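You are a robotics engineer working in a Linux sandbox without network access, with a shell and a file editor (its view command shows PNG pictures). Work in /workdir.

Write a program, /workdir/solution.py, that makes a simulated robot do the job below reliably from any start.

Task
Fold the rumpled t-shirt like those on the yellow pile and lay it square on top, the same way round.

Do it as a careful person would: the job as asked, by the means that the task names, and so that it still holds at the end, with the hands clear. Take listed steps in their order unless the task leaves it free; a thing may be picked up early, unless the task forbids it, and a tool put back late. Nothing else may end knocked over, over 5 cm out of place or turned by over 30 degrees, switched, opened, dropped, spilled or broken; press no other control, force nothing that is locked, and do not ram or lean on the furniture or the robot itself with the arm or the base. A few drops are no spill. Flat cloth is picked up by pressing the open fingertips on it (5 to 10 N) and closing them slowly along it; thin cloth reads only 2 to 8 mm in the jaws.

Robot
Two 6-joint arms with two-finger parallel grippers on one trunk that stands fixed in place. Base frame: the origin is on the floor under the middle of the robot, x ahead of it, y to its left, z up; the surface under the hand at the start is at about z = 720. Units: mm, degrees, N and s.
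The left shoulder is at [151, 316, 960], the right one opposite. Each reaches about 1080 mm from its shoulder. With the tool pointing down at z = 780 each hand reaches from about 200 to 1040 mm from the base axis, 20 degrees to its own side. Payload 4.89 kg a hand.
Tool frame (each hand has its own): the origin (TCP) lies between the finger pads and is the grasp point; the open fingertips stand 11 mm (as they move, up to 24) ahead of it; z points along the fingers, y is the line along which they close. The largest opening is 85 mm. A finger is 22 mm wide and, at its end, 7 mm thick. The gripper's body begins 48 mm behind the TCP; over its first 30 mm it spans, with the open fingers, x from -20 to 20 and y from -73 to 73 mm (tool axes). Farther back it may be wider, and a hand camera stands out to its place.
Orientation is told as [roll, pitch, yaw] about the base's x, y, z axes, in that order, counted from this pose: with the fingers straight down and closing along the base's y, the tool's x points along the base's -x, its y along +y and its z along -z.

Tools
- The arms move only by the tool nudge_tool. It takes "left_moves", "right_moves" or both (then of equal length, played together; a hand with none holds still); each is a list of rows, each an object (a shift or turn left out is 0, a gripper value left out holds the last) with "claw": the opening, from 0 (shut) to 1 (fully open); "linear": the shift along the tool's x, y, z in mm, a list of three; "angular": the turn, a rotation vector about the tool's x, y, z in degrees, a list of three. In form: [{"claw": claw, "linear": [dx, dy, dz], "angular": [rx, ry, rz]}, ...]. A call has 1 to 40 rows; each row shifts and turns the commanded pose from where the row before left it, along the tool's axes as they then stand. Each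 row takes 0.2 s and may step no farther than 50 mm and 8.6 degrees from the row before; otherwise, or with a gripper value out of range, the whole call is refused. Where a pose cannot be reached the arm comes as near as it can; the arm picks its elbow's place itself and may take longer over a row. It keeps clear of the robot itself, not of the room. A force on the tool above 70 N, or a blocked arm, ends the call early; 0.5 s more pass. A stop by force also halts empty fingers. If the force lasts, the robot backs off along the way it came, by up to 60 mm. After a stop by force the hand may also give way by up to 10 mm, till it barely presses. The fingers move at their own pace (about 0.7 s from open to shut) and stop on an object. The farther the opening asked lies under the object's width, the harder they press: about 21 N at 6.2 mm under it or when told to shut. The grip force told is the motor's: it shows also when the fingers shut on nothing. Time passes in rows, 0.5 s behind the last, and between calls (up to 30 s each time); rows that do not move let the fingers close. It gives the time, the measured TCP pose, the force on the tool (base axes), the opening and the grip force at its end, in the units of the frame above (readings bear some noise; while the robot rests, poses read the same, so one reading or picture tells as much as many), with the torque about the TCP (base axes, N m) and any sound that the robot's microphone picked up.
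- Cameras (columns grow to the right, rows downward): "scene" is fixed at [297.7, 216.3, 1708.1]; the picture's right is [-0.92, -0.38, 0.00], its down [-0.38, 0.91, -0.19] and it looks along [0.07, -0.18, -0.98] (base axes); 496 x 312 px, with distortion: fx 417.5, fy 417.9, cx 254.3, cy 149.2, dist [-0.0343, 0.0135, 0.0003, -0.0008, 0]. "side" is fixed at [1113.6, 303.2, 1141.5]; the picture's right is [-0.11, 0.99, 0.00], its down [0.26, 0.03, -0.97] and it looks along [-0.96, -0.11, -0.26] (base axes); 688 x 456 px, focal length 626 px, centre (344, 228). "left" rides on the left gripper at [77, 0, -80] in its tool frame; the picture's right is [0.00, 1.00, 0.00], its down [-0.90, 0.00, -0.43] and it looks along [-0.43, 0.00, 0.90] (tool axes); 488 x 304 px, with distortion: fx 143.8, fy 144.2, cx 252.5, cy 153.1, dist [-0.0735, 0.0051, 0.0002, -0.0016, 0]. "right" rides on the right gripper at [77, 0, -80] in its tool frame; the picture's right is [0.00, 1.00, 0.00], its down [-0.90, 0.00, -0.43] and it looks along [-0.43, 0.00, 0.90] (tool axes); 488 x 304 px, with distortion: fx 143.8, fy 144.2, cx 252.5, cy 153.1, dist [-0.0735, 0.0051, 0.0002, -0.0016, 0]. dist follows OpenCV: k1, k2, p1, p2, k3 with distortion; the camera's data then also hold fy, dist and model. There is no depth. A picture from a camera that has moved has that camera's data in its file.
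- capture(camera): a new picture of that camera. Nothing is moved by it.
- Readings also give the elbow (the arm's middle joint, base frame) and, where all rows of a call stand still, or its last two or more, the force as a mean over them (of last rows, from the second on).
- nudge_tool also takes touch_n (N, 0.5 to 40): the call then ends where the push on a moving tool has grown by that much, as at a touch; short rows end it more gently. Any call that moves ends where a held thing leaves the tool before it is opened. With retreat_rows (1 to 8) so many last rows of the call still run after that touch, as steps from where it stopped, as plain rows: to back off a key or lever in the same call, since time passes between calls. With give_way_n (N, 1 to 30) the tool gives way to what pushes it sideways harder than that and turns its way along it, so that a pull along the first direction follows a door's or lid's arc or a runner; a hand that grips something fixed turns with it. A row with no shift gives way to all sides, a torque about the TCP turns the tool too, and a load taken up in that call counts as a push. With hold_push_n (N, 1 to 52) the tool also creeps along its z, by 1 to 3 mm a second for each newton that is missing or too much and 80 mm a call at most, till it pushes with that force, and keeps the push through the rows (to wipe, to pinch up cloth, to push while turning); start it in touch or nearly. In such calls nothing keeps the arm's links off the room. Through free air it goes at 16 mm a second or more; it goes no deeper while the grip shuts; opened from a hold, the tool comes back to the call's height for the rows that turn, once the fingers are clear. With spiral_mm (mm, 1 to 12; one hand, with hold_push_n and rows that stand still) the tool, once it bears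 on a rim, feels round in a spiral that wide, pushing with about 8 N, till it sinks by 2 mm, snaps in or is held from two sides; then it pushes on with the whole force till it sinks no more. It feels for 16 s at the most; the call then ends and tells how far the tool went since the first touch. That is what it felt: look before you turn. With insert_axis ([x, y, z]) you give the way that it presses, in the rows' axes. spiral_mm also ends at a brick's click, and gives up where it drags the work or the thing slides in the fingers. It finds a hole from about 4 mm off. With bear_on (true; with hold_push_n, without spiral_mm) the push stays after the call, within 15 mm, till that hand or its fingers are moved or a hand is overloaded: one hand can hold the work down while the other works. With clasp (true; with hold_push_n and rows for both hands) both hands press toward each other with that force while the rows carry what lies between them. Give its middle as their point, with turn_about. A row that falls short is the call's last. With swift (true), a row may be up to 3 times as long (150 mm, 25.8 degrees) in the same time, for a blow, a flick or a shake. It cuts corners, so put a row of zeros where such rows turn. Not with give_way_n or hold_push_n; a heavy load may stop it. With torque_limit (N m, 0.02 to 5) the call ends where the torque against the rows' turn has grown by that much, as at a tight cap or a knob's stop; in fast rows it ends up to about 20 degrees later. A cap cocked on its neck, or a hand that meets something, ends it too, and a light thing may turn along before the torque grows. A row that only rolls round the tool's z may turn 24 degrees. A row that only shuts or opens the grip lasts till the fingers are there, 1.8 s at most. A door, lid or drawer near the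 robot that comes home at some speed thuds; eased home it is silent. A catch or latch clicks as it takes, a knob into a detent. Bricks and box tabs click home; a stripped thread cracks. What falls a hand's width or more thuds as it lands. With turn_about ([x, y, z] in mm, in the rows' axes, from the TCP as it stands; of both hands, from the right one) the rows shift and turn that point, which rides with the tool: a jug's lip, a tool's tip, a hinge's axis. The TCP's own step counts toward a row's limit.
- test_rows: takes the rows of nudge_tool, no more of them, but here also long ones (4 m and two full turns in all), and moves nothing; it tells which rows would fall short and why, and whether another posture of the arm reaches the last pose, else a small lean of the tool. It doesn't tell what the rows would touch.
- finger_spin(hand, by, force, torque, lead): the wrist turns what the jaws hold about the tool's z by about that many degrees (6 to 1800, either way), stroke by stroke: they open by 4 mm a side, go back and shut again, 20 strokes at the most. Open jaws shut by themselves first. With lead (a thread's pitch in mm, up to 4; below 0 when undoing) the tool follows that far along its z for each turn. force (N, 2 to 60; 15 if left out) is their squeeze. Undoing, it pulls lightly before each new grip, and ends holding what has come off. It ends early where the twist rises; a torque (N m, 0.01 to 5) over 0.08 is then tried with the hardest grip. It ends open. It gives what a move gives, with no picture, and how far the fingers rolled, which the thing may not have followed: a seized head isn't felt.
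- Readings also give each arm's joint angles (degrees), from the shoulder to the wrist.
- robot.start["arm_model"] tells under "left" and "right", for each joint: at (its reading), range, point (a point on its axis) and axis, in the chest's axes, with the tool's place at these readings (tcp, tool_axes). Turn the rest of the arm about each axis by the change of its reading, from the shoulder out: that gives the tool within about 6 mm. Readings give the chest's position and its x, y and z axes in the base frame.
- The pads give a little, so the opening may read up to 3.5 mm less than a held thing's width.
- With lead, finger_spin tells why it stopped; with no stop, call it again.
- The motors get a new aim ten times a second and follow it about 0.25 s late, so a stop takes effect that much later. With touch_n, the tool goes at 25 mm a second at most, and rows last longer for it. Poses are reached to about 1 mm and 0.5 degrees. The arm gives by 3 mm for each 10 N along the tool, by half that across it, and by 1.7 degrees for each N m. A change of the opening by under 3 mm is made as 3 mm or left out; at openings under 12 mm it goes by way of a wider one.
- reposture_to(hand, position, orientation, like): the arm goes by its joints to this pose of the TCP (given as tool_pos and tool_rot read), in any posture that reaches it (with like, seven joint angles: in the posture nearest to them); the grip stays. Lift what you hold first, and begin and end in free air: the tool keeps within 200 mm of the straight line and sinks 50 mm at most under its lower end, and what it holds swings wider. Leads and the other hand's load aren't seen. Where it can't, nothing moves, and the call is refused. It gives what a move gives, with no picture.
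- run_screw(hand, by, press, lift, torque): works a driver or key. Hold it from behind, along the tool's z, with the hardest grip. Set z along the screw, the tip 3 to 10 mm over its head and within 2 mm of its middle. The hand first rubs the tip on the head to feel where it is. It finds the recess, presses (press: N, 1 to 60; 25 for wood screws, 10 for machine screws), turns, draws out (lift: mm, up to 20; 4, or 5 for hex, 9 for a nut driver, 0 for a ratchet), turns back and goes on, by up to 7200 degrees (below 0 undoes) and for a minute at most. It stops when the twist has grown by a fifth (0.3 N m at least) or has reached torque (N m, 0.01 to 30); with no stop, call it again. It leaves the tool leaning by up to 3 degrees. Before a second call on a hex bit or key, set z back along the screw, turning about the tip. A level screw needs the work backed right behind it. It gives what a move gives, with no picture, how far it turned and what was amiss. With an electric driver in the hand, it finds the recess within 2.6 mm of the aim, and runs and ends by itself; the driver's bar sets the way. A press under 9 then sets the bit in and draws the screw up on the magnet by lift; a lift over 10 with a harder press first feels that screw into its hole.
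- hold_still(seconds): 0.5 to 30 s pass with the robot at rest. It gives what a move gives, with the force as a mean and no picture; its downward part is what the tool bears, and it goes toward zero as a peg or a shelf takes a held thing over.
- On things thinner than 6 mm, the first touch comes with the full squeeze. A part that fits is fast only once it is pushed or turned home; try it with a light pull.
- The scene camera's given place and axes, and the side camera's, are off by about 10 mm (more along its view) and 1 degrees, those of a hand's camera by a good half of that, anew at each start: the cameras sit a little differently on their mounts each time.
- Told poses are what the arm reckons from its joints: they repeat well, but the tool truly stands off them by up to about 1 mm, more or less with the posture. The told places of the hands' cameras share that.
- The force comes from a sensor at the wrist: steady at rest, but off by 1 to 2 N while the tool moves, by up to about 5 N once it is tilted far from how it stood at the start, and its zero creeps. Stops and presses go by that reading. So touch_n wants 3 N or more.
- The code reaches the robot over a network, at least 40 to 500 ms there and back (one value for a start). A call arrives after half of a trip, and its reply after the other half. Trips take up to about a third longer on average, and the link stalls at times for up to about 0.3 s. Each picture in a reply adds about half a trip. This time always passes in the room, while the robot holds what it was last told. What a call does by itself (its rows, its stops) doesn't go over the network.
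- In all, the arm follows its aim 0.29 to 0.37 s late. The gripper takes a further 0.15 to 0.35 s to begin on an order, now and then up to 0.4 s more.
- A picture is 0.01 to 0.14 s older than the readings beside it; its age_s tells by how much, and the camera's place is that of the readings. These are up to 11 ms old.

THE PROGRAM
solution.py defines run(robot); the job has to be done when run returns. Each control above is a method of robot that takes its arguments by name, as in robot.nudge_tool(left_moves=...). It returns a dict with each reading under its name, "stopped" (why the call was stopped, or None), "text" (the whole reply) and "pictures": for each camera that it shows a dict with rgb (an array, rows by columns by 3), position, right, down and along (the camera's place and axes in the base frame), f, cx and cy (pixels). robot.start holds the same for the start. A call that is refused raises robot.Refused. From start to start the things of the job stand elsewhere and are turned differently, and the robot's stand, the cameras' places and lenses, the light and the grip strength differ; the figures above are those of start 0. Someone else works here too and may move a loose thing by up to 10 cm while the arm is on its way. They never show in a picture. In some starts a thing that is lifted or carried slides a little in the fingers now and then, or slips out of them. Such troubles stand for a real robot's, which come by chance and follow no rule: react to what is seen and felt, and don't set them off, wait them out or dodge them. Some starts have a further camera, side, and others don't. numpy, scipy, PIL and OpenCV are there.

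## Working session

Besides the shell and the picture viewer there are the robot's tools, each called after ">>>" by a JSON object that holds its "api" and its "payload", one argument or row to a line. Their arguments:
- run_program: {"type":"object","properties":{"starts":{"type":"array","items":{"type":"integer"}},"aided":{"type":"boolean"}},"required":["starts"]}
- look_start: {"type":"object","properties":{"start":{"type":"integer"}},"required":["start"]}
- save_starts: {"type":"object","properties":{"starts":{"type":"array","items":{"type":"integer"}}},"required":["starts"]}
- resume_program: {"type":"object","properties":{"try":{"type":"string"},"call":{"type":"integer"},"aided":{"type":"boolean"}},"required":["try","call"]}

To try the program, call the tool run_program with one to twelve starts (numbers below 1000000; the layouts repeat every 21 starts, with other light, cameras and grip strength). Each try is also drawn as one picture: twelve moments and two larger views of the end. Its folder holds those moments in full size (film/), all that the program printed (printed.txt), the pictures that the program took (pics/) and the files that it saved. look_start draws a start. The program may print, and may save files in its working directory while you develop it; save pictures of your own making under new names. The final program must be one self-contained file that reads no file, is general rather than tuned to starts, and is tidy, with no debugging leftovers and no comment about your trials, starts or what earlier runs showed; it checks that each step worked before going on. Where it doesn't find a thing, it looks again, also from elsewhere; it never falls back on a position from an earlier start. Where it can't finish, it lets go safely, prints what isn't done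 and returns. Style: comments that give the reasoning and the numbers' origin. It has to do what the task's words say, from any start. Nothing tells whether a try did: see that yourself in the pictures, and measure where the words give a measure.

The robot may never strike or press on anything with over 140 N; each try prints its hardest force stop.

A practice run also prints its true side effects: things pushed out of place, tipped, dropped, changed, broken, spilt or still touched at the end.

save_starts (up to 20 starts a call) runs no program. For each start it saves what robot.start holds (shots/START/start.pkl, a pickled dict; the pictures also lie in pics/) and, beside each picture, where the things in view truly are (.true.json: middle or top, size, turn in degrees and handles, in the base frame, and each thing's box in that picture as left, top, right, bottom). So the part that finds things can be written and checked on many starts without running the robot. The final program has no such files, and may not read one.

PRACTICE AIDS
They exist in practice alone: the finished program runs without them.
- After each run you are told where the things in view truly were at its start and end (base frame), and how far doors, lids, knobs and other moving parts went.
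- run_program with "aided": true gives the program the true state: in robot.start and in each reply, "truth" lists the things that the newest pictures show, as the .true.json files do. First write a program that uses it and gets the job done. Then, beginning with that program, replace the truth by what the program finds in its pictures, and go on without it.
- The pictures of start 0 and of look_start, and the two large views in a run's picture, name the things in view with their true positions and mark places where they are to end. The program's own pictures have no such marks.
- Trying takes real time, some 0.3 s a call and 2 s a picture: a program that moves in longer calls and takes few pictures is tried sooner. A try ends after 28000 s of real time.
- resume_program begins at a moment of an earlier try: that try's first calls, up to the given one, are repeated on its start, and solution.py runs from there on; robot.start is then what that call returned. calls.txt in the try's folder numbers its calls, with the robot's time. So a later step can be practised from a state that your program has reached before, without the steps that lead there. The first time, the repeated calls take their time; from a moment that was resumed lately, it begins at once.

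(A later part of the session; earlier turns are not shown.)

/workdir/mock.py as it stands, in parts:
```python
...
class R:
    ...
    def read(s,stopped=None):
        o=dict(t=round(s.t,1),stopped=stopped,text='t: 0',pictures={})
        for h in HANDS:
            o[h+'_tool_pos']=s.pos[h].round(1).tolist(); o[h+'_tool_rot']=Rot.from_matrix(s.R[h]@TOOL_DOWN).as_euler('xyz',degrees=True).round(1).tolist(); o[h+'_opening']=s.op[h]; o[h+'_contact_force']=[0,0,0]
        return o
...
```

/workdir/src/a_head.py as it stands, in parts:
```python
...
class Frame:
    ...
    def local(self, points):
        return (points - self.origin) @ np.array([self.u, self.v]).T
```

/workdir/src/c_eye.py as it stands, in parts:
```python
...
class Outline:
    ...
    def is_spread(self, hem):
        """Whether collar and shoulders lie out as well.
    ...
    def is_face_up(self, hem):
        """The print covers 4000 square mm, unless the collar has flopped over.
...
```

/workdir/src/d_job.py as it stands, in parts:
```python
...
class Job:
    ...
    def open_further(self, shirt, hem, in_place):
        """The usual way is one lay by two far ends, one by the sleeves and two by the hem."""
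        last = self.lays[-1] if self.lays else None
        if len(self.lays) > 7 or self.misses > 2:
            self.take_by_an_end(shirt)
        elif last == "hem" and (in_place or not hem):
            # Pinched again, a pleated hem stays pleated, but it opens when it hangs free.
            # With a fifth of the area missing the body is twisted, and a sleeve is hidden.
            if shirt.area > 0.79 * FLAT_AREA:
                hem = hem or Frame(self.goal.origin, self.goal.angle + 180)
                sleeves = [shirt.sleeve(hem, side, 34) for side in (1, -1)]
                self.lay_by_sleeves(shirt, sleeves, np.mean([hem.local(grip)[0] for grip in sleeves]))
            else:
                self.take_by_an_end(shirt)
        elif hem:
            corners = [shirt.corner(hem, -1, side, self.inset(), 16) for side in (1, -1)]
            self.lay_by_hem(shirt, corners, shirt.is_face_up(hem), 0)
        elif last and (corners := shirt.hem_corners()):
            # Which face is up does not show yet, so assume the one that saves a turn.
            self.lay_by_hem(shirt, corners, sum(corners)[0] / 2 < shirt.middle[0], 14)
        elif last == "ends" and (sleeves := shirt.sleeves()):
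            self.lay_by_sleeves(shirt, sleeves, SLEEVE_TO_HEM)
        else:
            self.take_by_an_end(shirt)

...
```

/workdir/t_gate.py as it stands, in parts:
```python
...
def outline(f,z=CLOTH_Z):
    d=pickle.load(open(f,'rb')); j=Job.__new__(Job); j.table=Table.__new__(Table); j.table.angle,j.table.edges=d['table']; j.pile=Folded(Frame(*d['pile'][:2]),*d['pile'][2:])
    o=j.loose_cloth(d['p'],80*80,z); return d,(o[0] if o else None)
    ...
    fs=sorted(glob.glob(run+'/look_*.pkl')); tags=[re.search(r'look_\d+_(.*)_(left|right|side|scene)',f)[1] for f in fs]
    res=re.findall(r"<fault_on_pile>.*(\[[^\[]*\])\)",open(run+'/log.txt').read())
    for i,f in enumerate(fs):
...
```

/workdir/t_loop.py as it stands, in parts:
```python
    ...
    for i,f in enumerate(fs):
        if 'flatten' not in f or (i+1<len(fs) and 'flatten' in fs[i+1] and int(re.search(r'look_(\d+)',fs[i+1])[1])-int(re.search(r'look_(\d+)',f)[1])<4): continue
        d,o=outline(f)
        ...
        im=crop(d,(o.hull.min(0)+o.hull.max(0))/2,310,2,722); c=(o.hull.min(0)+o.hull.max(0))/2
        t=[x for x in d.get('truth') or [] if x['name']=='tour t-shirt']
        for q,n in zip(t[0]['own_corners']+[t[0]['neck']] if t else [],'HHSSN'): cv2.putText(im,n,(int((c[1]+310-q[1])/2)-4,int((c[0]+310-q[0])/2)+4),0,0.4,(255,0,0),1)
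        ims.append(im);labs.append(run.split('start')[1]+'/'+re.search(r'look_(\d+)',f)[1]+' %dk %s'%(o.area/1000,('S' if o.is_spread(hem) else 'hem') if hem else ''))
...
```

View /workdir/tmp/a.png

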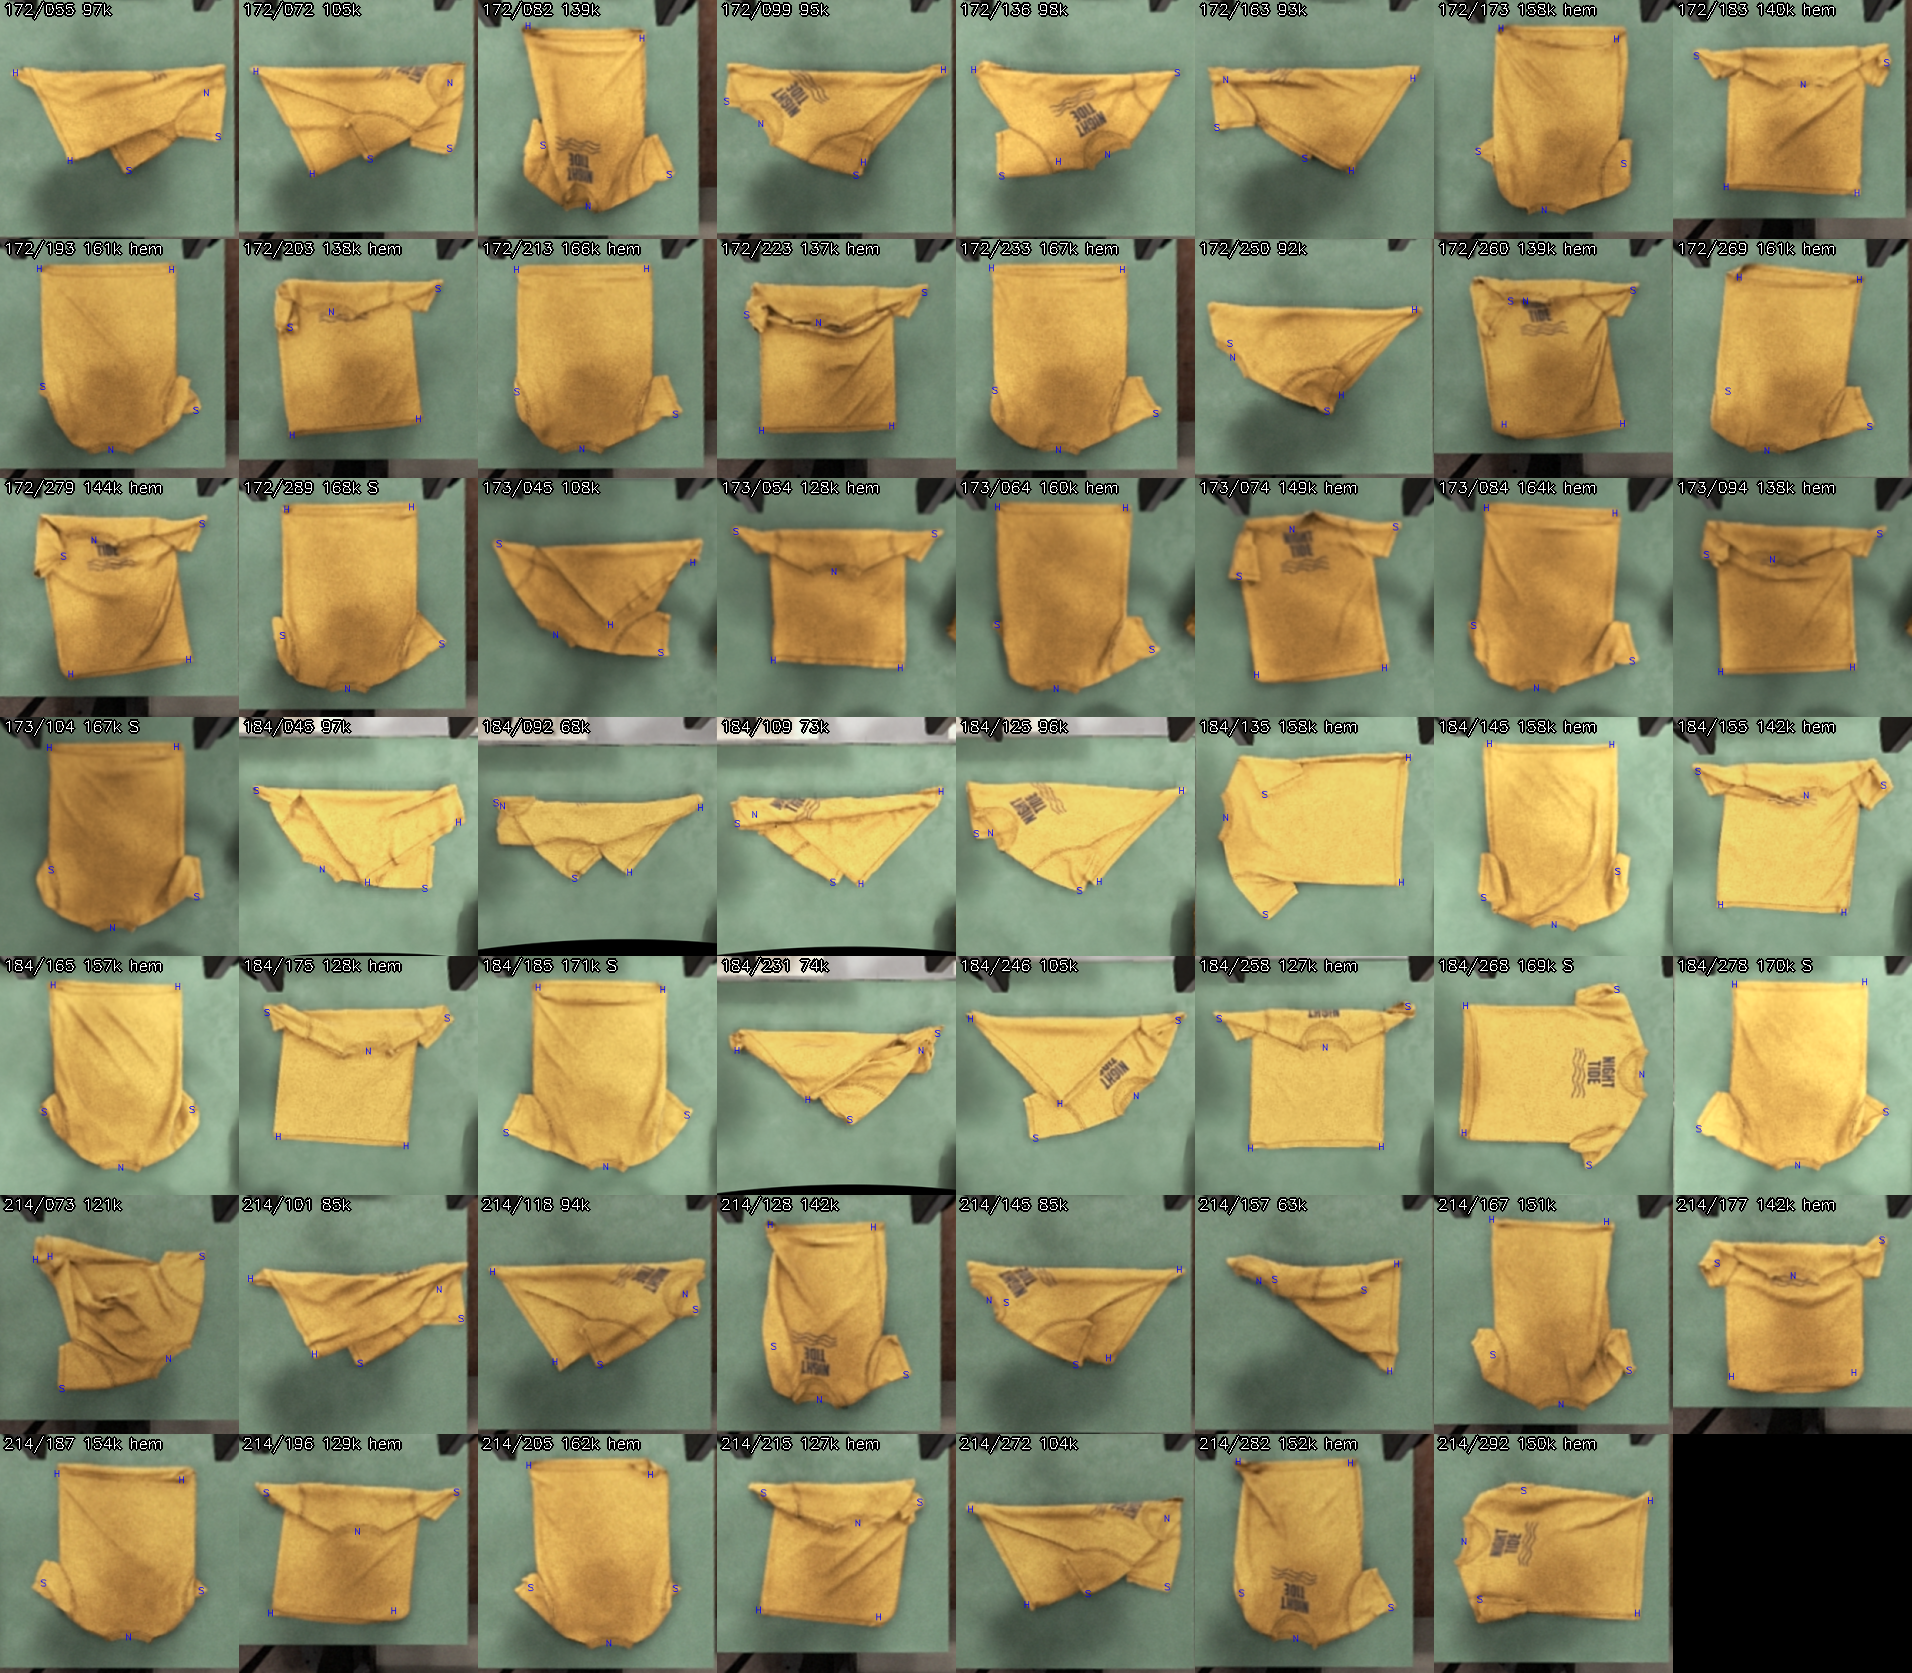

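```bash
cd /workdir; cat > t_trans.py <<'E'
import sys,glob,re,pickle,collections
from t_gate import *
T=collections.defaultdict(list)
for run in sorted(sum((glob.glob(f'runs/{b}_*') for b in('016','019','021','022')),[])):
    log=open(run+'/log.txt').read()
    fs=[f for f in sorted(glob.glob(run+'/look_*flatten*.pkl'))]
    st=[]
    for f in fs:
        n=int(re.search(r'look_(\d+)',f)[1])
        try: d,o=outline(f)
        except Exception: continue
        hem=o and o.hem()
        if not hem: st.append((n,None)); continue
        t=[x for x in d['truth'] if x['name']=='tour t-shirt'][0]; c=np.array(t['own_corners']); l=hem.local(c[:,:2])
        u,v=hem.local(o.points).T
        up=l[0,1]>l[1,1]
        tips=[(int(abs(l[k,1])),int(c[k,2]-720)) for k in (2,3)]
        st.append((n,dict(up=up,seen=o.is_face_up(hem),kind='S' if u.max()<445 else 'A',ok=o.is_spread(hem),reach=(int(v.max()),int(-v.min())),area=int(o.area/1000),ang=round(hem.angle),tips=tips)))
    for (n0,a),(n1,b) in zip(st,st[1:]):
        if not a or not b or n1-n0<6 or n1-n0>14: continue
        seg=log[log.index(f'#{n0} LOOK'):log.index(f'#{n1} LOOK')]
        if 'lay_by_hem' not in seg: continue
        T[(a['kind']+('+' if a['ok'] else '-'),'up' if a['seen'] else 'dn','up' if b['seen'] else 'dn', 'agree' if (a['up']==b['up'])==(a['seen']==b['seen']) else 'MISREAD')].append((run.split('start')[1],n1,b['ok'],min(b['reach']),b['area']))
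for k in sorted(T): print(k,sum(x[2] for x in T[k]),'/',len(T[k]),' '.join(f"{x[0]}:{x[3]}/{x[4]}{'' if x[2] else '!'}" for x in T[k]),'\n')
E
python3 t_trans.py
```

```text
('A+', 'dn', 'dn', 'agree') 4 / 4 87:209/167 87:205/164 87:202/165 125:213/173 

('A+', 'up', 'dn', 'agree') 23 / 24 84:255/176 87:208/169 89:260/181 97:250/175 98:246/171 105:235/174 108:245/175 117:199/168 122:244/172 124:261/177 106:251/178 109:244/172 111:216/167 112:256/179 113:216/170 115:217/170 118:261/179 134:223/162! 168:215/171 171:247/173 171:246/173 182:214/167 184:228/170 193:219/169 

('A+', 'up', 'up', 'agree') 3 / 3 87:218/170 113:208/165 115:226/175 

('A-', 'dn', 'dn', 'agree') 2 / 17 100:198/162! 100:201/160! 100:205/157! 100:195/154! 100:198/155! 85:225/170 111:197/164 130:171/137! 130:174/140! 130:176/138! 130:175/137! 130:176/138! 130:174/137! 130:174/132! 130:176/129! 130:176/127! 184:191/158! 

('A-', 'up', 'dn', 'agree') 1 / 2 130:172/132! 151:207/166 

('A-', 'up', 'up', 'agree') 3 / 6 109:248/172 130:174/129! 134:209/164 151:200/162! 182:215/166 214:168/150! 

('S-', 'dn', 'dn', 'MISREAD') 1 / 1 125:229/168 

('S-', 'dn', 'up', 'agree') 18 / 18 84:217/172 89:253/174 97:236/168 98:246/169 105:232/171 108:253/173 117:223/170 122:236/168 124:252/173 106:211/170 111:247/168 112:227/173 118:242/169 168:241/171 171:210/169 171:252/172 184:233/169 193:230/167 

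('S-', 'up', 'dn', 'agree') 18 / 31 100:188/160! 104:213/166 85:201/159! 86:256/172 91:223/168 93:252/176 110:242/174 121:212/166 106:213/166 107:236/171 109:205/153! 118:235/172 151:240/167 172:183/161! 172:181/166! 172:179/167! 172:173/161! 172:201/168 173:174/160! 173:194/164! 173:209/167 176:223/173 177:191/161! 177:218/167 177:210/164 184:194/157! 184:239/171 197:239/170 214:206/154! 214:198/162! 218:234/169 

('S-', 'up', 'up', 'MISREAD') 2 / 4 87:229/169 109:212/156! 115:214/165 182:210/162! 
```

```bash
cd /workdir; for s in 218 184 182 177; do echo "== $s"; grep -E "fold_in_half|<box>|fold.take.pinch|release.let_go" runs/022_start$s/log.txt | grep -A6 "LOOK.*fold_in_half" | cut -c1-200; done; echo; grep -B12 -A3 -m1 "out of reach" runs/022_start177/log.txt | cut -c1-260;  grep -B8 -A12 -m1 "out of reach" runs/022_start197/log.txt | cut -c1-260
```

```text
== 218
#79 LOOK right fold_in_half [[826,-17,741],[806,-98,734],[465,-100,737],[469,-158,749],[353,-118,724]] 0.51 749.0
  <box> [591,-99] 185.5 482 196 out 13 widths [181,197,195,187]
#82 fold.take.pinch[6] t=243.5 w=1683  l:[818,-10,750][0,0,-85] o2.4 F[-2,0,6] r:[818,-144,748][0,0,95] o2.4 F[-1,-1,6]
#83 fold_in_half.fold.move[22] t=249.6 w=1745  l:[355,-54,751][0,0,-85] o2.4 F[1,0,1] r:[382,-187,753][0,0,95] o2.4 F[2,0,4]
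#84 release.let_go.move[6] t=253.2 w=1779  l:[324,-56,824][0,0,-85] o24.4 F[0,0,0] r:[350,-189,822][0,0,95] o23.6 F[0,0,-1]
  <box> [994,-93] 104.1 233 213 out 3 widths [193,208,213,215]
  <box> [797,-35] 47.5 235 211 out 3 widths [193,207,213,213]
== 184
#201 LOOK left fold_in_half [[792,61,729],[767,-16,740],[462,-34,732],[443,-56,740],[323,-31,722]] 0.51 756.0
  <box> [559,-15] 188.6 478 197 out 16 widths [185,199,198,182]
#204 fold.take.pinch[6] t=585.0 w=4417  l:[784,84,747][0,0,-81] o2.5 F[-1,1,6] r:[783,-53,747][0,0,99] o2.2 F[0,-1,6]
#205 fold_in_half.fold.move[22] t=590.2 w=4458  l:[318,14,751][0,0,-81] o2.5 F[0,0,2] r:[361,-118,750][0,0,99] o2.2 F[2,0,3]
#206 release.let_go.move[6] t=592.8 w=4478  l:[289,10,823][0,0,-81] o24.5 F[0,0,0] r:[330,-123,823][0,0,99] o24.1 F[1,0,1]
  <box> [343,-425] -4.7 232 210 out 3 widths [191,206,211,211]
  <box> [441,-28] 187.5 224 193 out 27 widths [206,194,190,195]
--
#294 LOOK left fold_in_half [[788,31,735],[786,-8,739],[458,13,727],[415,-44,744],[315,2,722]] 0.5 761.0
  <box> [553,0] -176.9 478 192 out 7 widths [184,194,192,175]
#297 fold.take.pinch[6] t=848.5 w=5790  l:[778,81,748][0,0,-87] o6.8 F[-3,1,7] r:[778,-53,748][0,0,93] o3.2 F[-1,1,8]
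#298 fold_in_half.fold.move[20] t=853.3 w=5813  l:[332,57,752][1,0,-87] o2.9 F[2,0,8] r:[347,-76,753][0,0,93] o3.6 F[1,0,6]
#299 release.let_go.move[6] t=856.8 w=5831  l:[300,56,821][-1,0,-87] o24.1 F[-1,0,0] r:[316,-79,822][0,0,93] o24.5 F[1,0,0]
  <box> [343,-425] -5.2 232 210 out 3 widths [191,205,212,211]
  <box> [435,-2] -177.6 231 192 out 10 widths [198,194,194,188]
== 182
#101 LOOK left fold_in_half [[778,100,731],[776,36,740],[406,149,734],[468,103,734],[322,100,724]] 0.51 757.0
  <box> [552,88] 175.9 464 201 out 15 widths [189,205,201,196]
#104 fold.take.pinch[6] t=306.2 w=2159  l:[776,142,750][0,0,-94] o0.0 F[-2,0,7] r:[760,1,748][0,0,86] o5.2 F[2,0,7]
#105 release.let_go.move[3] t=310.3 w=2189  l:[777,142,817][0,0,-94] o28.0 F[-1,0,0] r:[760,1,814][0,0,86] o28.0 F[1,0,-1]
  <fold_in_half> SETBACK a pinch took no cloth
#107 LOOK left fold_in_half [[784,100,730],[780,41,739],[415,148,734],[478,103,734],[331,97,725]] 0.51 757.0
  <box> [558,87] 176.3 459 203 out 12 widths [195,205,204,193]
#110 fold.take.pinch[7] t=329.7 w=2300  l:[780,144,750][0,0,-94] o2.0 F[0,-1,6] r:[759,-3,747][0,0,86] o6.0 F[0,-1,7]
#111 fold_in_half.fold.move[20] t=334.4 w=2346  l:[351,171,753][0,0,-94] o2.0 F[0,0,4] r:[354,24,753][0,0,86] o3.2 F[1,0,3]
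#112 release.let_go.move[6] t=336.7 w=2369  l:[322,174,822][0,0,-93] o24.0 F[-1,0,0] r:[324,25,822][0,0,86] o24.4 F[1,-1,-1]
  <box> [525,-330] -23.4 231 209 out 3 widths [192,207,212,209]
  <box> [441,97] 178.5 231 201 out 6 widths [208,204,202,192]
== 177
#147 LOOK left fold_in_half [[754,4,731],[753,-44,735],[425,57,745],[407,165,724],[295,53,722]] 0.5 750.0
  <box> [528,8] 168.9 477 190 out 35 widths [178,191,198,166]
  <fold_in_half> SETBACK the sides are not folded to the pile's width
#194 release.let_go.move[5] t=544.8 w=3966  l:[346,200,1148][0,0,-90] o60.0 F[1,0,0]
#204 release.let_go.move[6] t=578.1 w=4215  l:[775,286,820][0,0,-90] o23.7 F[0,0,0] r:[774,-266,819][0,0,90] o23.7 F[0,0,0]
#213 release.let_go.move[6] t=608.9 w=4391  l:[745,273,819][0,0,-90] o24.0 F[0,-1,0] r:[745,-252,820][0,0,-90] o24.0 F[0,0,0]
#223 release.let_go.move[6] t=640.4 w=4553  l:[793,130,818][0,0,-100] o24.3 F[1,0,0] r:[736,-196,819][0,0,80] o24.3 F[1,-1,-1]
--
#241 LOOK left fold_in_half [[768,-7,743],[748,-57,735],[419,9,735],[384,-12,754],[295,29,722]] 0.52 767.0
  <box> [527,-19] 173.4 480 200 out 8 widths [183,199,206,195]
#244 fold.take.pinch[6] t=703.5 w=4840  l:[765,25,748][0,0,-97] o6.3 F[-1,0,7] r:[742,-108,748][0,0,83] o7.2 F[-1,-1,7]
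#245 fold_in_half.fold.move[20] t=708.4 w=4893  l:[317,78,754][0,0,-97] o3.6 F[1,-1,5] r:[311,-60,752][0,0,83] o2.4 F[2,-1,7]
#246 release.let_go.move[6] t=711.9 w=4921  l:[286,82,821][0,0,-97] o24.3 F[0,0,-1] r:[279,-56,822][0,0,83] o24.3 F[0,0,-1]
  <box> [497,-396] -18.4 232 210 out 3 widths [193,205,212,211]
  <box> [397,-1] 171.1 229 204 out 12 widths [215,203,204,193]

#146 view_over.travel.move[16] t=424.7 w=3507  l:[606,56,1137][0,10,0] o85.2 F[0,0,0] r:[378,-438,1082][0,0,0] o84.9 F[0,0,0]
#147 LOOK left fold_in_half [[754,4,731],[753,-44,735],[425,57,745],[407,165,724],[295,53,722]] 0.5 750.0
  <box> [528,8] 168.9 477 190 out 35 widths [178,191,198,166]
  <fold_in_half> SETBACK the sides are not folded to the pile's width
#148 work.recover[1] t=427.6 w=3511  l:[606,56,1137][0,10,0] o42.3 F[-1,-1,0] r:[378,-438,1083][0,0,0] o42.9 F[0,0,0]
#149 recover.back_off.move[2] t=428.9 w=3513  l:[606,55,1188][0,10,0] o42.3 F[0,0,0] r:[380,-440,1134][0,0,0] o42.9 F[0,0,-1]
#150 view_over.travel.move[2] t=430.7 w=3515  l:[601,23,1138][0,10,0] o85.2 F[-1,0,0] r:[380,-440,1084][0,0,0] o85.2 F[0,0,0]
#151 LOOK left flatten [[754,4,731],[753,-44,735],[425,57,745],[407,165,724],[295,53,722]] 0.5 750.0
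  <hem> None
  <open> [] 89524 False False
  <assign> (301, {'right': ('[757,47,724]', 11, '[757,47,724]')})
#152 pinch.travel.move[15] t=434.7 w=3521  r:[660,-74,909][0,0,8] o44.4 F[0,-1,0]
    !! ['right hand out of reach, approached as far as the arm can: row 12 (row 12: the arm would meet the other arm; short by 34.0 mm and 1.0 degrees)']
  <move> SETBACK out of reach
  <pinch> SETBACK out of reach
  <take> SETBACK out of reach
#147 LOOK right fault_on_pile [[818,116,789],[933,-27,790],[810,22,797],[845,-54,792],[874,75,778]] 0.29 818.0
  <fault_on_pile> ('the shirt does not lie square on the pile', 'h,agree,match,along,across,angle,collar,foot,left,right', [32.0, 0.91, 0.79, -5.86, 17.48, 6.0, 18.5, -2.76, 5.35, 9.15])
PILE [('[802,-33,772]', -43.0), ('[798,-36,751]', -41.0)]
#148 view_over.travel.move[1] t=481.7 w=3458  l:[381,259,1084][0,0,0] o85.2 F[0,0,0] r:[700,-90,978][5,20,-140] o85.2 F[0,-1,0]
#149 LOOK right pile_outline [[818,116,789],[933,-27,790],[810,22,797],[845,-54,792],[874,75,778]] 0.29 818.0
  <assign> (301, {'left': ('[807,-31,790]', -43, '[807,-31,790]')})
#150 pinch.travel.move[13] t=486.1 w=3468  l:[806,-31,912][0,0,-43] o42.0 F[0,0,1]
#151 take.pinch.move[3] t=487.2 w=3470  l:[806,-31,884][0,0,-43] o42.0 F[0,0,1]
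    !! ['left hand out of reach, approached as far as the arm can: row 1 (row 1: the arm would meet the other arm; short by 4.0 mm and 0.0 degrees)']
  <move> SETBACK out of reach
  <pinch> SETBACK out of reach
  <take> SETBACK out of reach
  <take_off_pile> SETBACK out of reach
#152 work.recover[1] t=488.8 w=3472  l:[806,-31,884][0,0,-43] o42.0 F[-1,0,1] r:[700,-90,978][4,20,-140] o42.8 F[0,0,0]
#153 recover.back_off.move[2] t=490.3 w=3474  l:[831,13,934][0,0,-43] o42.0 F[-1,0,0] r:[725,-134,1029][4,20,-140] o42.8 F[0,0,0]
#154 view_over.travel.move[18] t=494.9 w=3482  l:[380,256,1087][0,0,0] o84.8 F[0,0,1] r:[539,-80,1138][0,10,0] o85.2 F[0,-1,1]
#155 LOOK right attempt [[818,116,789],[933,-27,790],[810,22,797],[845,-54,792],[874,75,778]] 0.29 818.0
#156 view_over.travel.move[4] t=497.1 w=3486  l:[380,259,1084][0,0,0] o84.8 F[0,0,1] r:[655,-197,1137][0,10,0] o85.2 F[1,0,0]
#157 LOOK right attempt [[818,116,789],[933,-27,790],[810,22,797],[845,-54,792],[874,75,778]] 0.29 818.0
#158 view_over.travel.move[20] t=502.6 w=3495  l:[380,259,1084][0,0,0] o84.8 F[-1,0,0] r:[972,-227,1127][6,27,-154] o85.2 F[-1,-1,1]
#159 LOOK right attempt [[818,116,789],[933,-27,790],[810,22,797],[845,-54,792],[874,75,778]] 0.29 818.0
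```

```bash
cd /workdir; ls; wc -l src/*; cat build.sh; cat src/a_head.py; cat src/b_arm.py
```

```text
build.sh
dev
hmap.py
lastlooks.py
lib0.py
log.txt
mkset.py
mkstate.py
mock.py
mockall.sh
mont.py
pics
pinchstat.py
runs
shots
show.py
sl.sh
solution.py
src
src_008
src_009
src_016
src_021
start0
sumlog.py
t_cal.py
t_cal2.py
t_cls.py
t_face.py
t_far.py
t_gate.py
t_hemedge.py
t_loop.py
t_pile.py
t_rope.py
t_seq.py
t_side.py
t_splay.py
t_stack.py
t_trans.py
t_wb.py
tmp
v.py
   86 src/a_head.py
  347 src/b_arm.py
  449 src/c_eye.py
  634 src/d_job.py
 1516 total
#!/bin/bash
cd /workdir
if [ "$1" = final ]; then cat src/a_head.py src/b_arm.py src/c_eye.py src/d_job.py > solution.py
else cat src/a_head.py src/b_arm.py src/c_eye.py src/d_job.py dev/var.py dev/wrap.py dev/states.py dev/resume.py dev/exp.py > solution.py; fi
python3 -c "import ast;ast.parse(open('solution.py').read())" && wc -l solution.py
"""Fold a rumpled t-shirt like those on the pile and lay it square on top.

Lengths are in mm and angles in degrees, in the robot's base frame.
"""
import itertools
from collections import namedtuple
from contextlib import suppress

import cv2
import numpy as np
from scipy import ndimage
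from scipy.optimize import least_squares
from scipy.spatial.transform import Rotation

HANDS = ("left", "right")
SIDE = {"left": 1, "right": -1}
OTHER = {"left": "right", "right": "left"}
TABLE_Z = 720.0            # given; every pinch feels for the true height itself
CLOTH_Z = TABLE_Z + 2      # the outline of two flat layers

# The shirt lying flat, as measured in top views. They serve to recognise it;
# the folds themselves are laid out from what is measured of it and of the pile.
BODY_WIDTH = 345
BODY_LENGTH = 480
SLEEVE_SPAN = 515
SLEEVE_TO_HEM = 370
DIAGONAL = 575             # from a hem corner to the opposite sleeve's tip
FLAT_AREA = 180000


class Setback(Exception):
    """A step did not work; the shirt has to be put down and looked at anew."""


class Miss(Setback):
    """A pinch failed; the shirt still lies as it did."""


class Lost(Setback):
    """No loose shirt lies on the table."""


# ---------------------------------------------------------------- geometry

def vec(*values):
    return np.array(values, float)


def unit(v):
    return v / np.linalg.norm(v)


def bearing(v):
    return float(np.degrees(np.arctan2(v[1], v[0])))


def toward(angle):
    return vec(np.cos(np.radians(angle)), np.sin(np.radians(angle)))


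def leftward(v):
    return vec(-v[1], v[0])


def wrap(angle):
    return (angle + 180) % 360 - 180


def at_height(xy, z):
    return vec(xy[0], xy[1], z)


class Frame:
    """Axes on the table: u runs towards a shirt's collar, v to the left of u."""

    def __init__(self, origin, angle):
        self.origin, self.angle = np.array(origin, float), angle
        self.u = toward(angle)
        self.v = leftward(self.u)

    def point(self, u, v):
        return self.origin + u * self.u + v * self.v

    def local(self, points):
        return (points - self.origin) @ np.array([self.u, self.v]).T


# ---------------------------------------------------------------- the arms

FINGER_TIP = 24            # shut fingertips stand this far ahead of the TCP
TOOL_DOWN = np.diag([-1.0, 1.0, -1.0])
SAFE_MARGIN = 28           # the robot keeps its arms up to 25 mm farther apart than Arm's radii do

# A hand's waypoint: where the fingertips are, the yaw (0: closing along y, camera
# towards the robot), the lean as a rotation vector about level axes, the opening
# (None keeps it) and the least number of rows to get there.
Way = namedtuple("Way", "tip yaw lean claw rows", defaults=((0.0, 0.0), None, 1))


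def lean_to(direction, angle):
    """The lean that swings the fingertips towards a level direction."""
    return -leftward(direction) * angle


def leant_until(axes, direction, is_enough):
    """A tool's axes with the fingertips swung towards a direction till its z passes a test."""
    leant = axes
    for angle in range(2, 72, 2):
        if is_enough(leant[:, 2]):
            break
        leant = Rotation.from_rotvec(at_height(lean_to(direction, angle), 0), degrees=True).as_matrix() @ axes
    return leant


def cross(a, b):
    return vec(a[1] * b[2] - a[2] * b[1], a[2] * b[0] - a[0] * b[2], a[0] * b[1] - a[1] * b[0])


def segment_gaps(a, b):
    """Least distances between all segments of a and all of b (each n x 2 x 3)."""
    p, d1 = a[:, None, 0], (a[:, 1] - a[:, 0])[:, None]
    q, d2 = b[None, :, 0], (b[:, 1] - b[:, 0])[None]
    r = p - q
    aa, ee, bb = (d1 * d1).sum(-1), (d2 * d2).sum(-1), (d1 * d2).sum(-1)
    cc, ff = (d1 * r).sum(-1), (d2 * r).sum(-1)
    s = np.clip((bb * ff - cc * ee) / np.maximum(aa * ee - bb * bb, 1e-6), 0, 1)
    t = np.clip((bb * s + ff) / ee, 0, 1)
    s = np.clip((bb * t - cc) / aa, 0, 1)
    return np.linalg.norm(r + s[..., None] * d1 - t[..., None] * d2, axis=-1)


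class Arm:
    """Closed-form posture of one arm (elbow up), to choose grips that both arms can make."""

    # Link lengths, from the joint points in robot.start["arm_model"].
    UPPER, FORE, OFFSET, WRIST, HAND = 425.0, 392.0, 134.0, 100.0, 242.0 + FINGER_TIP
    # Radii of the links listed in links(), judged from pictures of the arms.
    RADII = vec(62, 58, 46, 44, 44, 42, 22, 26)

    def __init__(self, start, hand):
        self.side = SIDE[hand]
        self.base = vec(*start["arm_model"][hand]["point"][0]) + start["chest position"]
        self.fence = np.inf    # how far out to its side the forearm may go while the hand is at the table

    def heading(self, point):
        """Direction of the arm's plane when its last wrist joint is over this point."""
        d = point[:2] - self.base[:2]
        return bearing(d) + self.side * np.degrees(np.arcsin(min(1, self.OFFSET / np.linalg.norm(d))))

    def wrist(self, tip, axis):
        """The last wrist joint, the one before it, and the normal of the arm's plane."""
        outer = tip - self.HAND * axis
        normal = at_height(-self.side * leftward(toward(self.heading(outer))), 0)
        return outer, outer - self.WRIST * self.side * unit(cross(normal, axis)), normal

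    def slack(self, tip, axis):
        """How far the arm is from being fully stretched."""
        _, inner, normal = self.wrist(tip, axis)
        return self.UPPER + self.FORE - np.linalg.norm(inner - self.OFFSET * normal - self.base)

    def room(self, tip, axis):
        """How far the wrist is from being too near the shoulder, which the robot refuses at 197 mm."""
        outer, inner, _ = self.wrist(tip, axis)
        return min(np.linalg.norm(inner - self.base) - 200, np.linalg.norm((outer - self.base)[:2]) - 170)

    def is_fenced_in(self, tip, axis):
        """Whether the forearm's end stays inside the fence, which gives way as the hand rises."""
        _, inner, normal = self.wrist(tip, axis)
        return self.side * (inner - self.OFFSET * normal)[1] < self.fence + max(0, tip[2] - TABLE_Z - 40)

    def orientation(self, way):
        """The tool's axes at a waypoint. Where an upright tool would not do, it leans as little as it must."""
        axes = (Rotation.from_rotvec(at_height(way.lean, 0), degrees=True)
                * Rotation.from_euler("z", way.yaw, degrees=True)).as_matrix() @ TOOL_DOWN
        # At the fence it leans mostly about the line of closing, which keeps both fingertips level.
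        facing = toward(way.yaw)
        axes = leant_until(axes, self.side * unit(facing * facing[1] + (0, 0.25)),
                           lambda z: self.is_fenced_in(way.tip, z))
        outward = way.tip[:2] - self.base[:2]
        # A nearly straight elbow is slow, so leave more slack up in the air.
        wanted = np.interp(way.tip[2], [800, 900], [6, 22])
        return leant_until(axes, unit(outward) * (1 if np.linalg.norm(outward) > 450 else -1),
                           lambda z: self.slack(way.tip, z) >= wanted and self.room(way.tip, z) >= 25)

    def links(self, way):
        """The links as segments, and the least margin to any limit of this arm."""
        axes = self.orientation(way)
        x, y, z = axes.T
        outer, inner, normal = self.wrist(way.tip, z)
        end = inner - self.OFFSET * normal
        chord = end - self.base
        length = np.linalg.norm(chord)
        along = (length ** 2 + self.UPPER ** 2 - self.FORE ** 2) / (2 * length)
        rise = np.sqrt(max(self.UPPER ** 2 - along ** 2, 0))
        elbow = self.base + unit(chord) * along + self.side * cross(normal, unit(chord)) * rise
        shift = self.OFFSET * normal
        tcp = way.tip - FINGER_TIP * z
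        segments = np.array([
            (self.base, self.base + shift), (self.base + shift, elbow + shift), (elbow, end),
            (end, inner), (inner, outer), (outer, tcp - 75 * z),
            (tcp - 45 * z - 45 * y, tcp - 45 * z + 45 * y), (tcp - 110 * z, tcp - 85 * z + 80 * x)])
        # The last joint ends at 175 degrees either way; the yaw tells which turn it is on.
        reference = unit(outer - inner)
        spin = np.degrees(np.arctan2(cross(-x, reference) @ z, -x @ reference))
        upright = way.yaw - self.heading(outer)
        spin = upright + wrap(spin - upright)
        return segments, min(3 * (170 - abs(spin)), 2 * self.room(way.tip, z), 10 * self.slack(way.tip, z))


def blend(a, b, t):
    return Way(a.tip + (b.tip - a.tip) * t, a.yaw + (b.yaw - a.yaw) * t,
               vec(*a.lean) + (vec(*b.lean) - a.lean) * t, b.claw)


class Hands:
    """Moves both hands along waypoints and keeps the newest readings."""

    def __init__(self, robot):
        self.robot, self.state = robot, robot.start
        self.arms = {h: Arm(robot.start, h) for h in HANDS}
        self.held = set()
        self.bumps = 0         # calls that ended against something
        self.at = {}
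        for h in HANDS:
            self.adopt(h)

    def axes(self, h):
        return Rotation.from_euler("xyz", self.state[h + "_tool_rot"], degrees=True).as_matrix() @ TOOL_DOWN

    def tip(self, h):
        return self.state[h + "_tool_pos"] + FINGER_TIP * self.axes(h)[:, 2]

    def adopt(self, h):
        """Take the measured place and yaw as the hand's waypoint, as after a stop."""
        axes, heading = self.axes(h), self.arms[h].heading(self.tip(h))
        upright = Rotation.align_vectors([[0, 0, -1]], [axes[:, 2]])[0].apply(axes[:, 0])
        self.at[h] = Way(self.tip(h), heading + wrap(bearing(-upright) - heading))

    def margin(self, tracks, spacing=120):
        """Least margin to joint limits and between the arms; a hand with no track stays."""
        count = max(map(len, tracks.values()))
        full = {h: list(tracks.get(h, [self.at[h]])) for h in HANDS}
        for track in full.values():
            track += track[-1:] * (count - len(track))
        least = np.inf
        for i in range(count):
            legs = {h: (full[h][max(i - 1, 0)], full[h][i]) for h in HANDS}
            steps = 1 + int(max(max(np.linalg.norm(b.tip - a.tip), 2 * abs(b.yaw - a.yaw))
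                                for a, b in legs.values()) / spacing)
            for step in range(1, steps + 1):
                (one, m1), (two, m2) = (self.arms[h].links(blend(*legs[h], step / steps)) for h in HANDS)
                gaps = segment_gaps(one, two) - Arm.RADII[:, None] - Arm.RADII[None]
                least = min(least, m1, m2, gaps.min())
        return least

    def rows(self, tracks, step):
        """Cut waypoints into rows; the hands reach their waypoints together."""
        rows = {h: [] for h in tracks}
        now = {h: (self.at[h]._replace(tip=self.tip(h)), self.axes(h)) for h in tracks}
        for i in range(max(map(len, tracks.values()))):
            goals = {h: track[min(i, len(track) - 1)] for h, track in tracks.items()}
            count = 1
            for h, goal in goals.items():
                way, axes = now[h]
                turn = Rotation.from_matrix(axes.T @ self.arms[h].orientation(goal)).magnitude()
                count = max(count, goal.rows, np.ceil(np.linalg.norm(goal.tip - way.tip) / step),
                            np.ceil(max(np.degrees(turn), abs(goal.yaw - way.yaw)) / 8))
            for h, goal in goals.items():
                way, axes = now[h]
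                for j in range(1, int(count) + 1):
                    aim = self.arms[h].orientation(blend(way, goal, j / count))
                    turn = Rotation.from_matrix(axes.T @ aim).as_rotvec(degrees=True)
                    turn *= min(1, 8.5 / max(np.linalg.norm(turn), 1e-9))
                    turned = axes @ Rotation.from_rotvec(turn, degrees=True).as_matrix()
                    shift = (goal.tip - way.tip) / count - FINGER_TIP * (turned[:, 2] - axes[:, 2])
                    row = {"linear": (axes.T @ shift).tolist(), "angular": turn.tolist()}
                    if goal.claw is not None:
                        row["claw"] = float(goal.claw)
                    rows[h].append(row)
                    axes = turned
                now[h] = goal, axes
        return rows

    def send(self, rows, **options):
        """Gives what went wrong, if anything did."""
        try:
            self.state = self.robot.nudge_tool(**{h + "_moves": r for h, r in rows.items()}, **options)
        except self.robot.Refused as refusal:
            return str(refusal)
        self.bumps += any(sign in (self.state["stopped"] or "") for sign in ("blocked", "passed its limit"))
        return self.state["stopped"] or ("out of reach" if "out of reach" in self.state["text"] else None)

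    def move(self, tracks, step=45, first_row=None, **options):
        """Play the tracks. Any stop but an asked-for touch, or an emptied hand, is a setback."""
        rows = {h: [first_row] * bool(first_row) + r for h, r in self.rows(tracks, step).items()}
        total, trouble = len(next(iter(rows.values()))), None
        for first in range(0, total, 40):
            trouble = self.send({h: r[first:first + 40] for h, r in rows.items()}, **options)
            if trouble:
                break
        if trouble and not ("touch_n" in options and "as much as was asked" in trouble):
            for h in tracks:
                self.adopt(h)
            raise Setback(trouble)
        for h, track in tracks.items():
            self.at[h] = track[-1]._replace(tip=self.tip(h) if trouble else track[-1].tip, claw=None, rows=1)
        if not all(map(self.has_cloth, self.held)):
            raise Setback("the cloth has left a hand")
        return bool(trouble)

    def has_cloth(self, h):
        # One layer reads 0.8 mm, empty jaws 0.
        return self.state[h + "_opening"] > 0.5

    def shifted(self, h, xy=(0, 0), z=0, **changes):
        return self.at[h]._replace(tip=self.at[h].tip + at_height(xy, z), **changes)

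    def parked(self, h):
        """High on the hand's own side, out of the other arm's way and view."""
        return Way(vec(380, SIDE[h] * min(440, self.arms[h].fence - 40), 1060), 0.0, claw=1.0)

    def travel(self, goals):
        """Take empty hands to their goals, by a way on which the arms clear each other."""
        moving = list(goals)
        raised = {h: self.shifted(h, z=max(0, min(900, goals[h].tip[2]) - self.at[h].tip[2])) for h in moving}
        routes = [{h: [goals[h]] for h in moving}]
        for first in moving if len(moving) == 2 else []:
            second = OTHER[first]
            routes.append({first: [goals[first]] * 2, second: [raised[second], goals[second]]})
            routes.append({first: [raised[first], goals[first], goals[first]],
                           second: [self.parked(second), self.parked(second), goals[second]]})
        routes.append({h: [self.parked(h), goals[h]] for h in moving})
        best, best_margin = None, -np.inf
        ends = min(self.margin({h: [goals[h]] for h in moving}), self.margin({h: [raised[h]] for h in moving}))
        for route in routes:
            margin = self.margin({h: [raised[h]] + route[h] for h in moving}, spacing=60)
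            if margin > best_margin:
                best, best_margin = route, margin
            if margin >= min(SAFE_MARGIN + 10, ends - 2):
                break
        rise = any(raised[h].tip[2] > self.at[h].tip[2] + 20 for h in moving)
        self.move({h: [raised[h]] * rise + best[h] for h in moving})

    def assign(self, choices):
        """Of several sets of strokes, the best set with a hand for each stroke, and its margin.

        A stroke is a list of waypoints that begins with a pinch. Half a turn of the
        tool gives the same pinch, which keeps the cameras and the last joints clear.
        """
        best, best_score, best_margin = None, -np.inf, -np.inf
        ample = SAFE_MARGIN + 20
        for rank, strokes in enumerate(choices):
            for hands in itertools.permutations(HANDS, len(strokes)):
                options = [self.turnings(h, stroke) for h, stroke in zip(hands, strokes)]
                for picked in itertools.product(*options):
                    cost = 3 * rank + sum(c for _, c in picked)
                    if ample - cost <= best_score:
                        continue
                    tracks = {h: [self.at[h] if h in self.held else self.parked(h)] for h in HANDS}
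                    tracks.update({h: track for h, (track, _) in zip(hands, picked)})
                    margin = self.margin(tracks)
                    score = min(margin, ample) - cost
                    if score > best_score:
                        best, best_score, best_margin = {h: tracks[h] for h in hands}, score, margin
        return best, best_margin

    def turnings(self, h, stroke):
        """The stroke in each half turn that the last joint allows, with a cost for awkwardness."""
        arm, found = self.arms[h], []
        spins = np.array([way.yaw - arm.heading(way.tip) for way in stroke])
        # A pinch needs both fingertips on the cloth, so the tool should not have to lean for it.
        lean = np.degrees(np.arccos(min(1, -arm.orientation(stroke[0]._replace(lean=(0, 0)))[2, 2])))
        for offset in range(-360, 361, 180):
            if h not in self.held and abs(spins + offset).max() < 168:
                cost = 1.5 * lean + 0.03 * abs(spins[0] + offset) + 0.01 * np.linalg.norm(stroke[0].tip - arm.base)
                found.append(([way._replace(yaw=way.yaw + offset) for way in stroke], cost))
        return found

    def pinch(self, spots, width):
        """Press the part-open fingertips on the cloth at each hand's waypoint and shut them slowly."""
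        claw = width / 85
        self.travel({h: way._replace(tip=way.tip + vec(0, 0, 100), claw=claw) for h, way in spots.items()})
        self.move({h: [way] for h, way in spots.items()})
        # Steps of about 7 mm; 7 N is the middle of the push that picks up flat cloth.
        rows = [{}] * 2 + [{"claw": float(c)} for c in np.linspace(claw, 0, round(width / 7) + 1)[1:]]
        trouble = self.send({h: rows for h in spots}, hold_push_n=7)
        for h in spots:
            self.at[h] = self.at[h]._replace(tip=self.tip(h))
        if trouble or not all(map(self.has_cloth, spots)):
            self.release(spots, width=width)
            raise Miss(trouble or "a pinch took no cloth")
        self.held |= set(spots)

    def let_go(self, tracks, width=24):
        """Open, in a row of its own so that the fingers are there in time, and play the tracks."""
        self.held -= set(tracks)
        self.move(tracks, first_row={"claw": width / 85})

    def release(self, hands, onward=(0, 0), width=24, rise=70):
        """Open and rise. Going onward first, the trailing finger brushes the pinched edge flat."""
        self.let_go({h: [self.shifted(h, onward, rows=3)] * any(onward) + [self.shifted(h, onward, rise)]
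                     for h in hands}, width)

    def back_off(self):
        """Lift the hands a little, each in the direction that leaves the arms most room."""
        shifts = [(0, 0)] + [50 * toward(angle) for angle in range(0, 360, 60)]
        choices = [{h: [self.shifted(h, shift, 50)] for h, shift in zip(HANDS, pair)}
                   for pair in itertools.product(shifts, repeat=2)]
        self.move(max(choices, key=lambda tracks: min(self.margin(tracks), 2 * SAFE_MARGIN)))

    def spaced(self, span):
        """Waypoints that put the hands this far apart about their present middle."""
        gap = self.at["left"].tip - self.at["right"].tip
        shift = unit(gap) * (span - np.linalg.norm(gap)) / 2
        return {h: [self.at[h]._replace(tip=self.at[h].tip + SIDE[h] * shift)] for h in HANDS}

    def span(self):
        return np.linalg.norm(self.tip("left") - self.tip("right"))

    def tauten(self, limit):
        """Part the hands up to a limit, ease off if the cloth pulls, and give the span reached.

        3 N is the least that the wrist feels; a pinch slips at about 15 N.
        """
        pulled = self.move(self.spaced(limit), touch_n=3)
        span = self.span()
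        if pulled:
            self.move(self.spaced(span - 12))
        return span

    def capture(self, camera):
        return self.robot.capture(camera=camera)["pictures"][camera]
```

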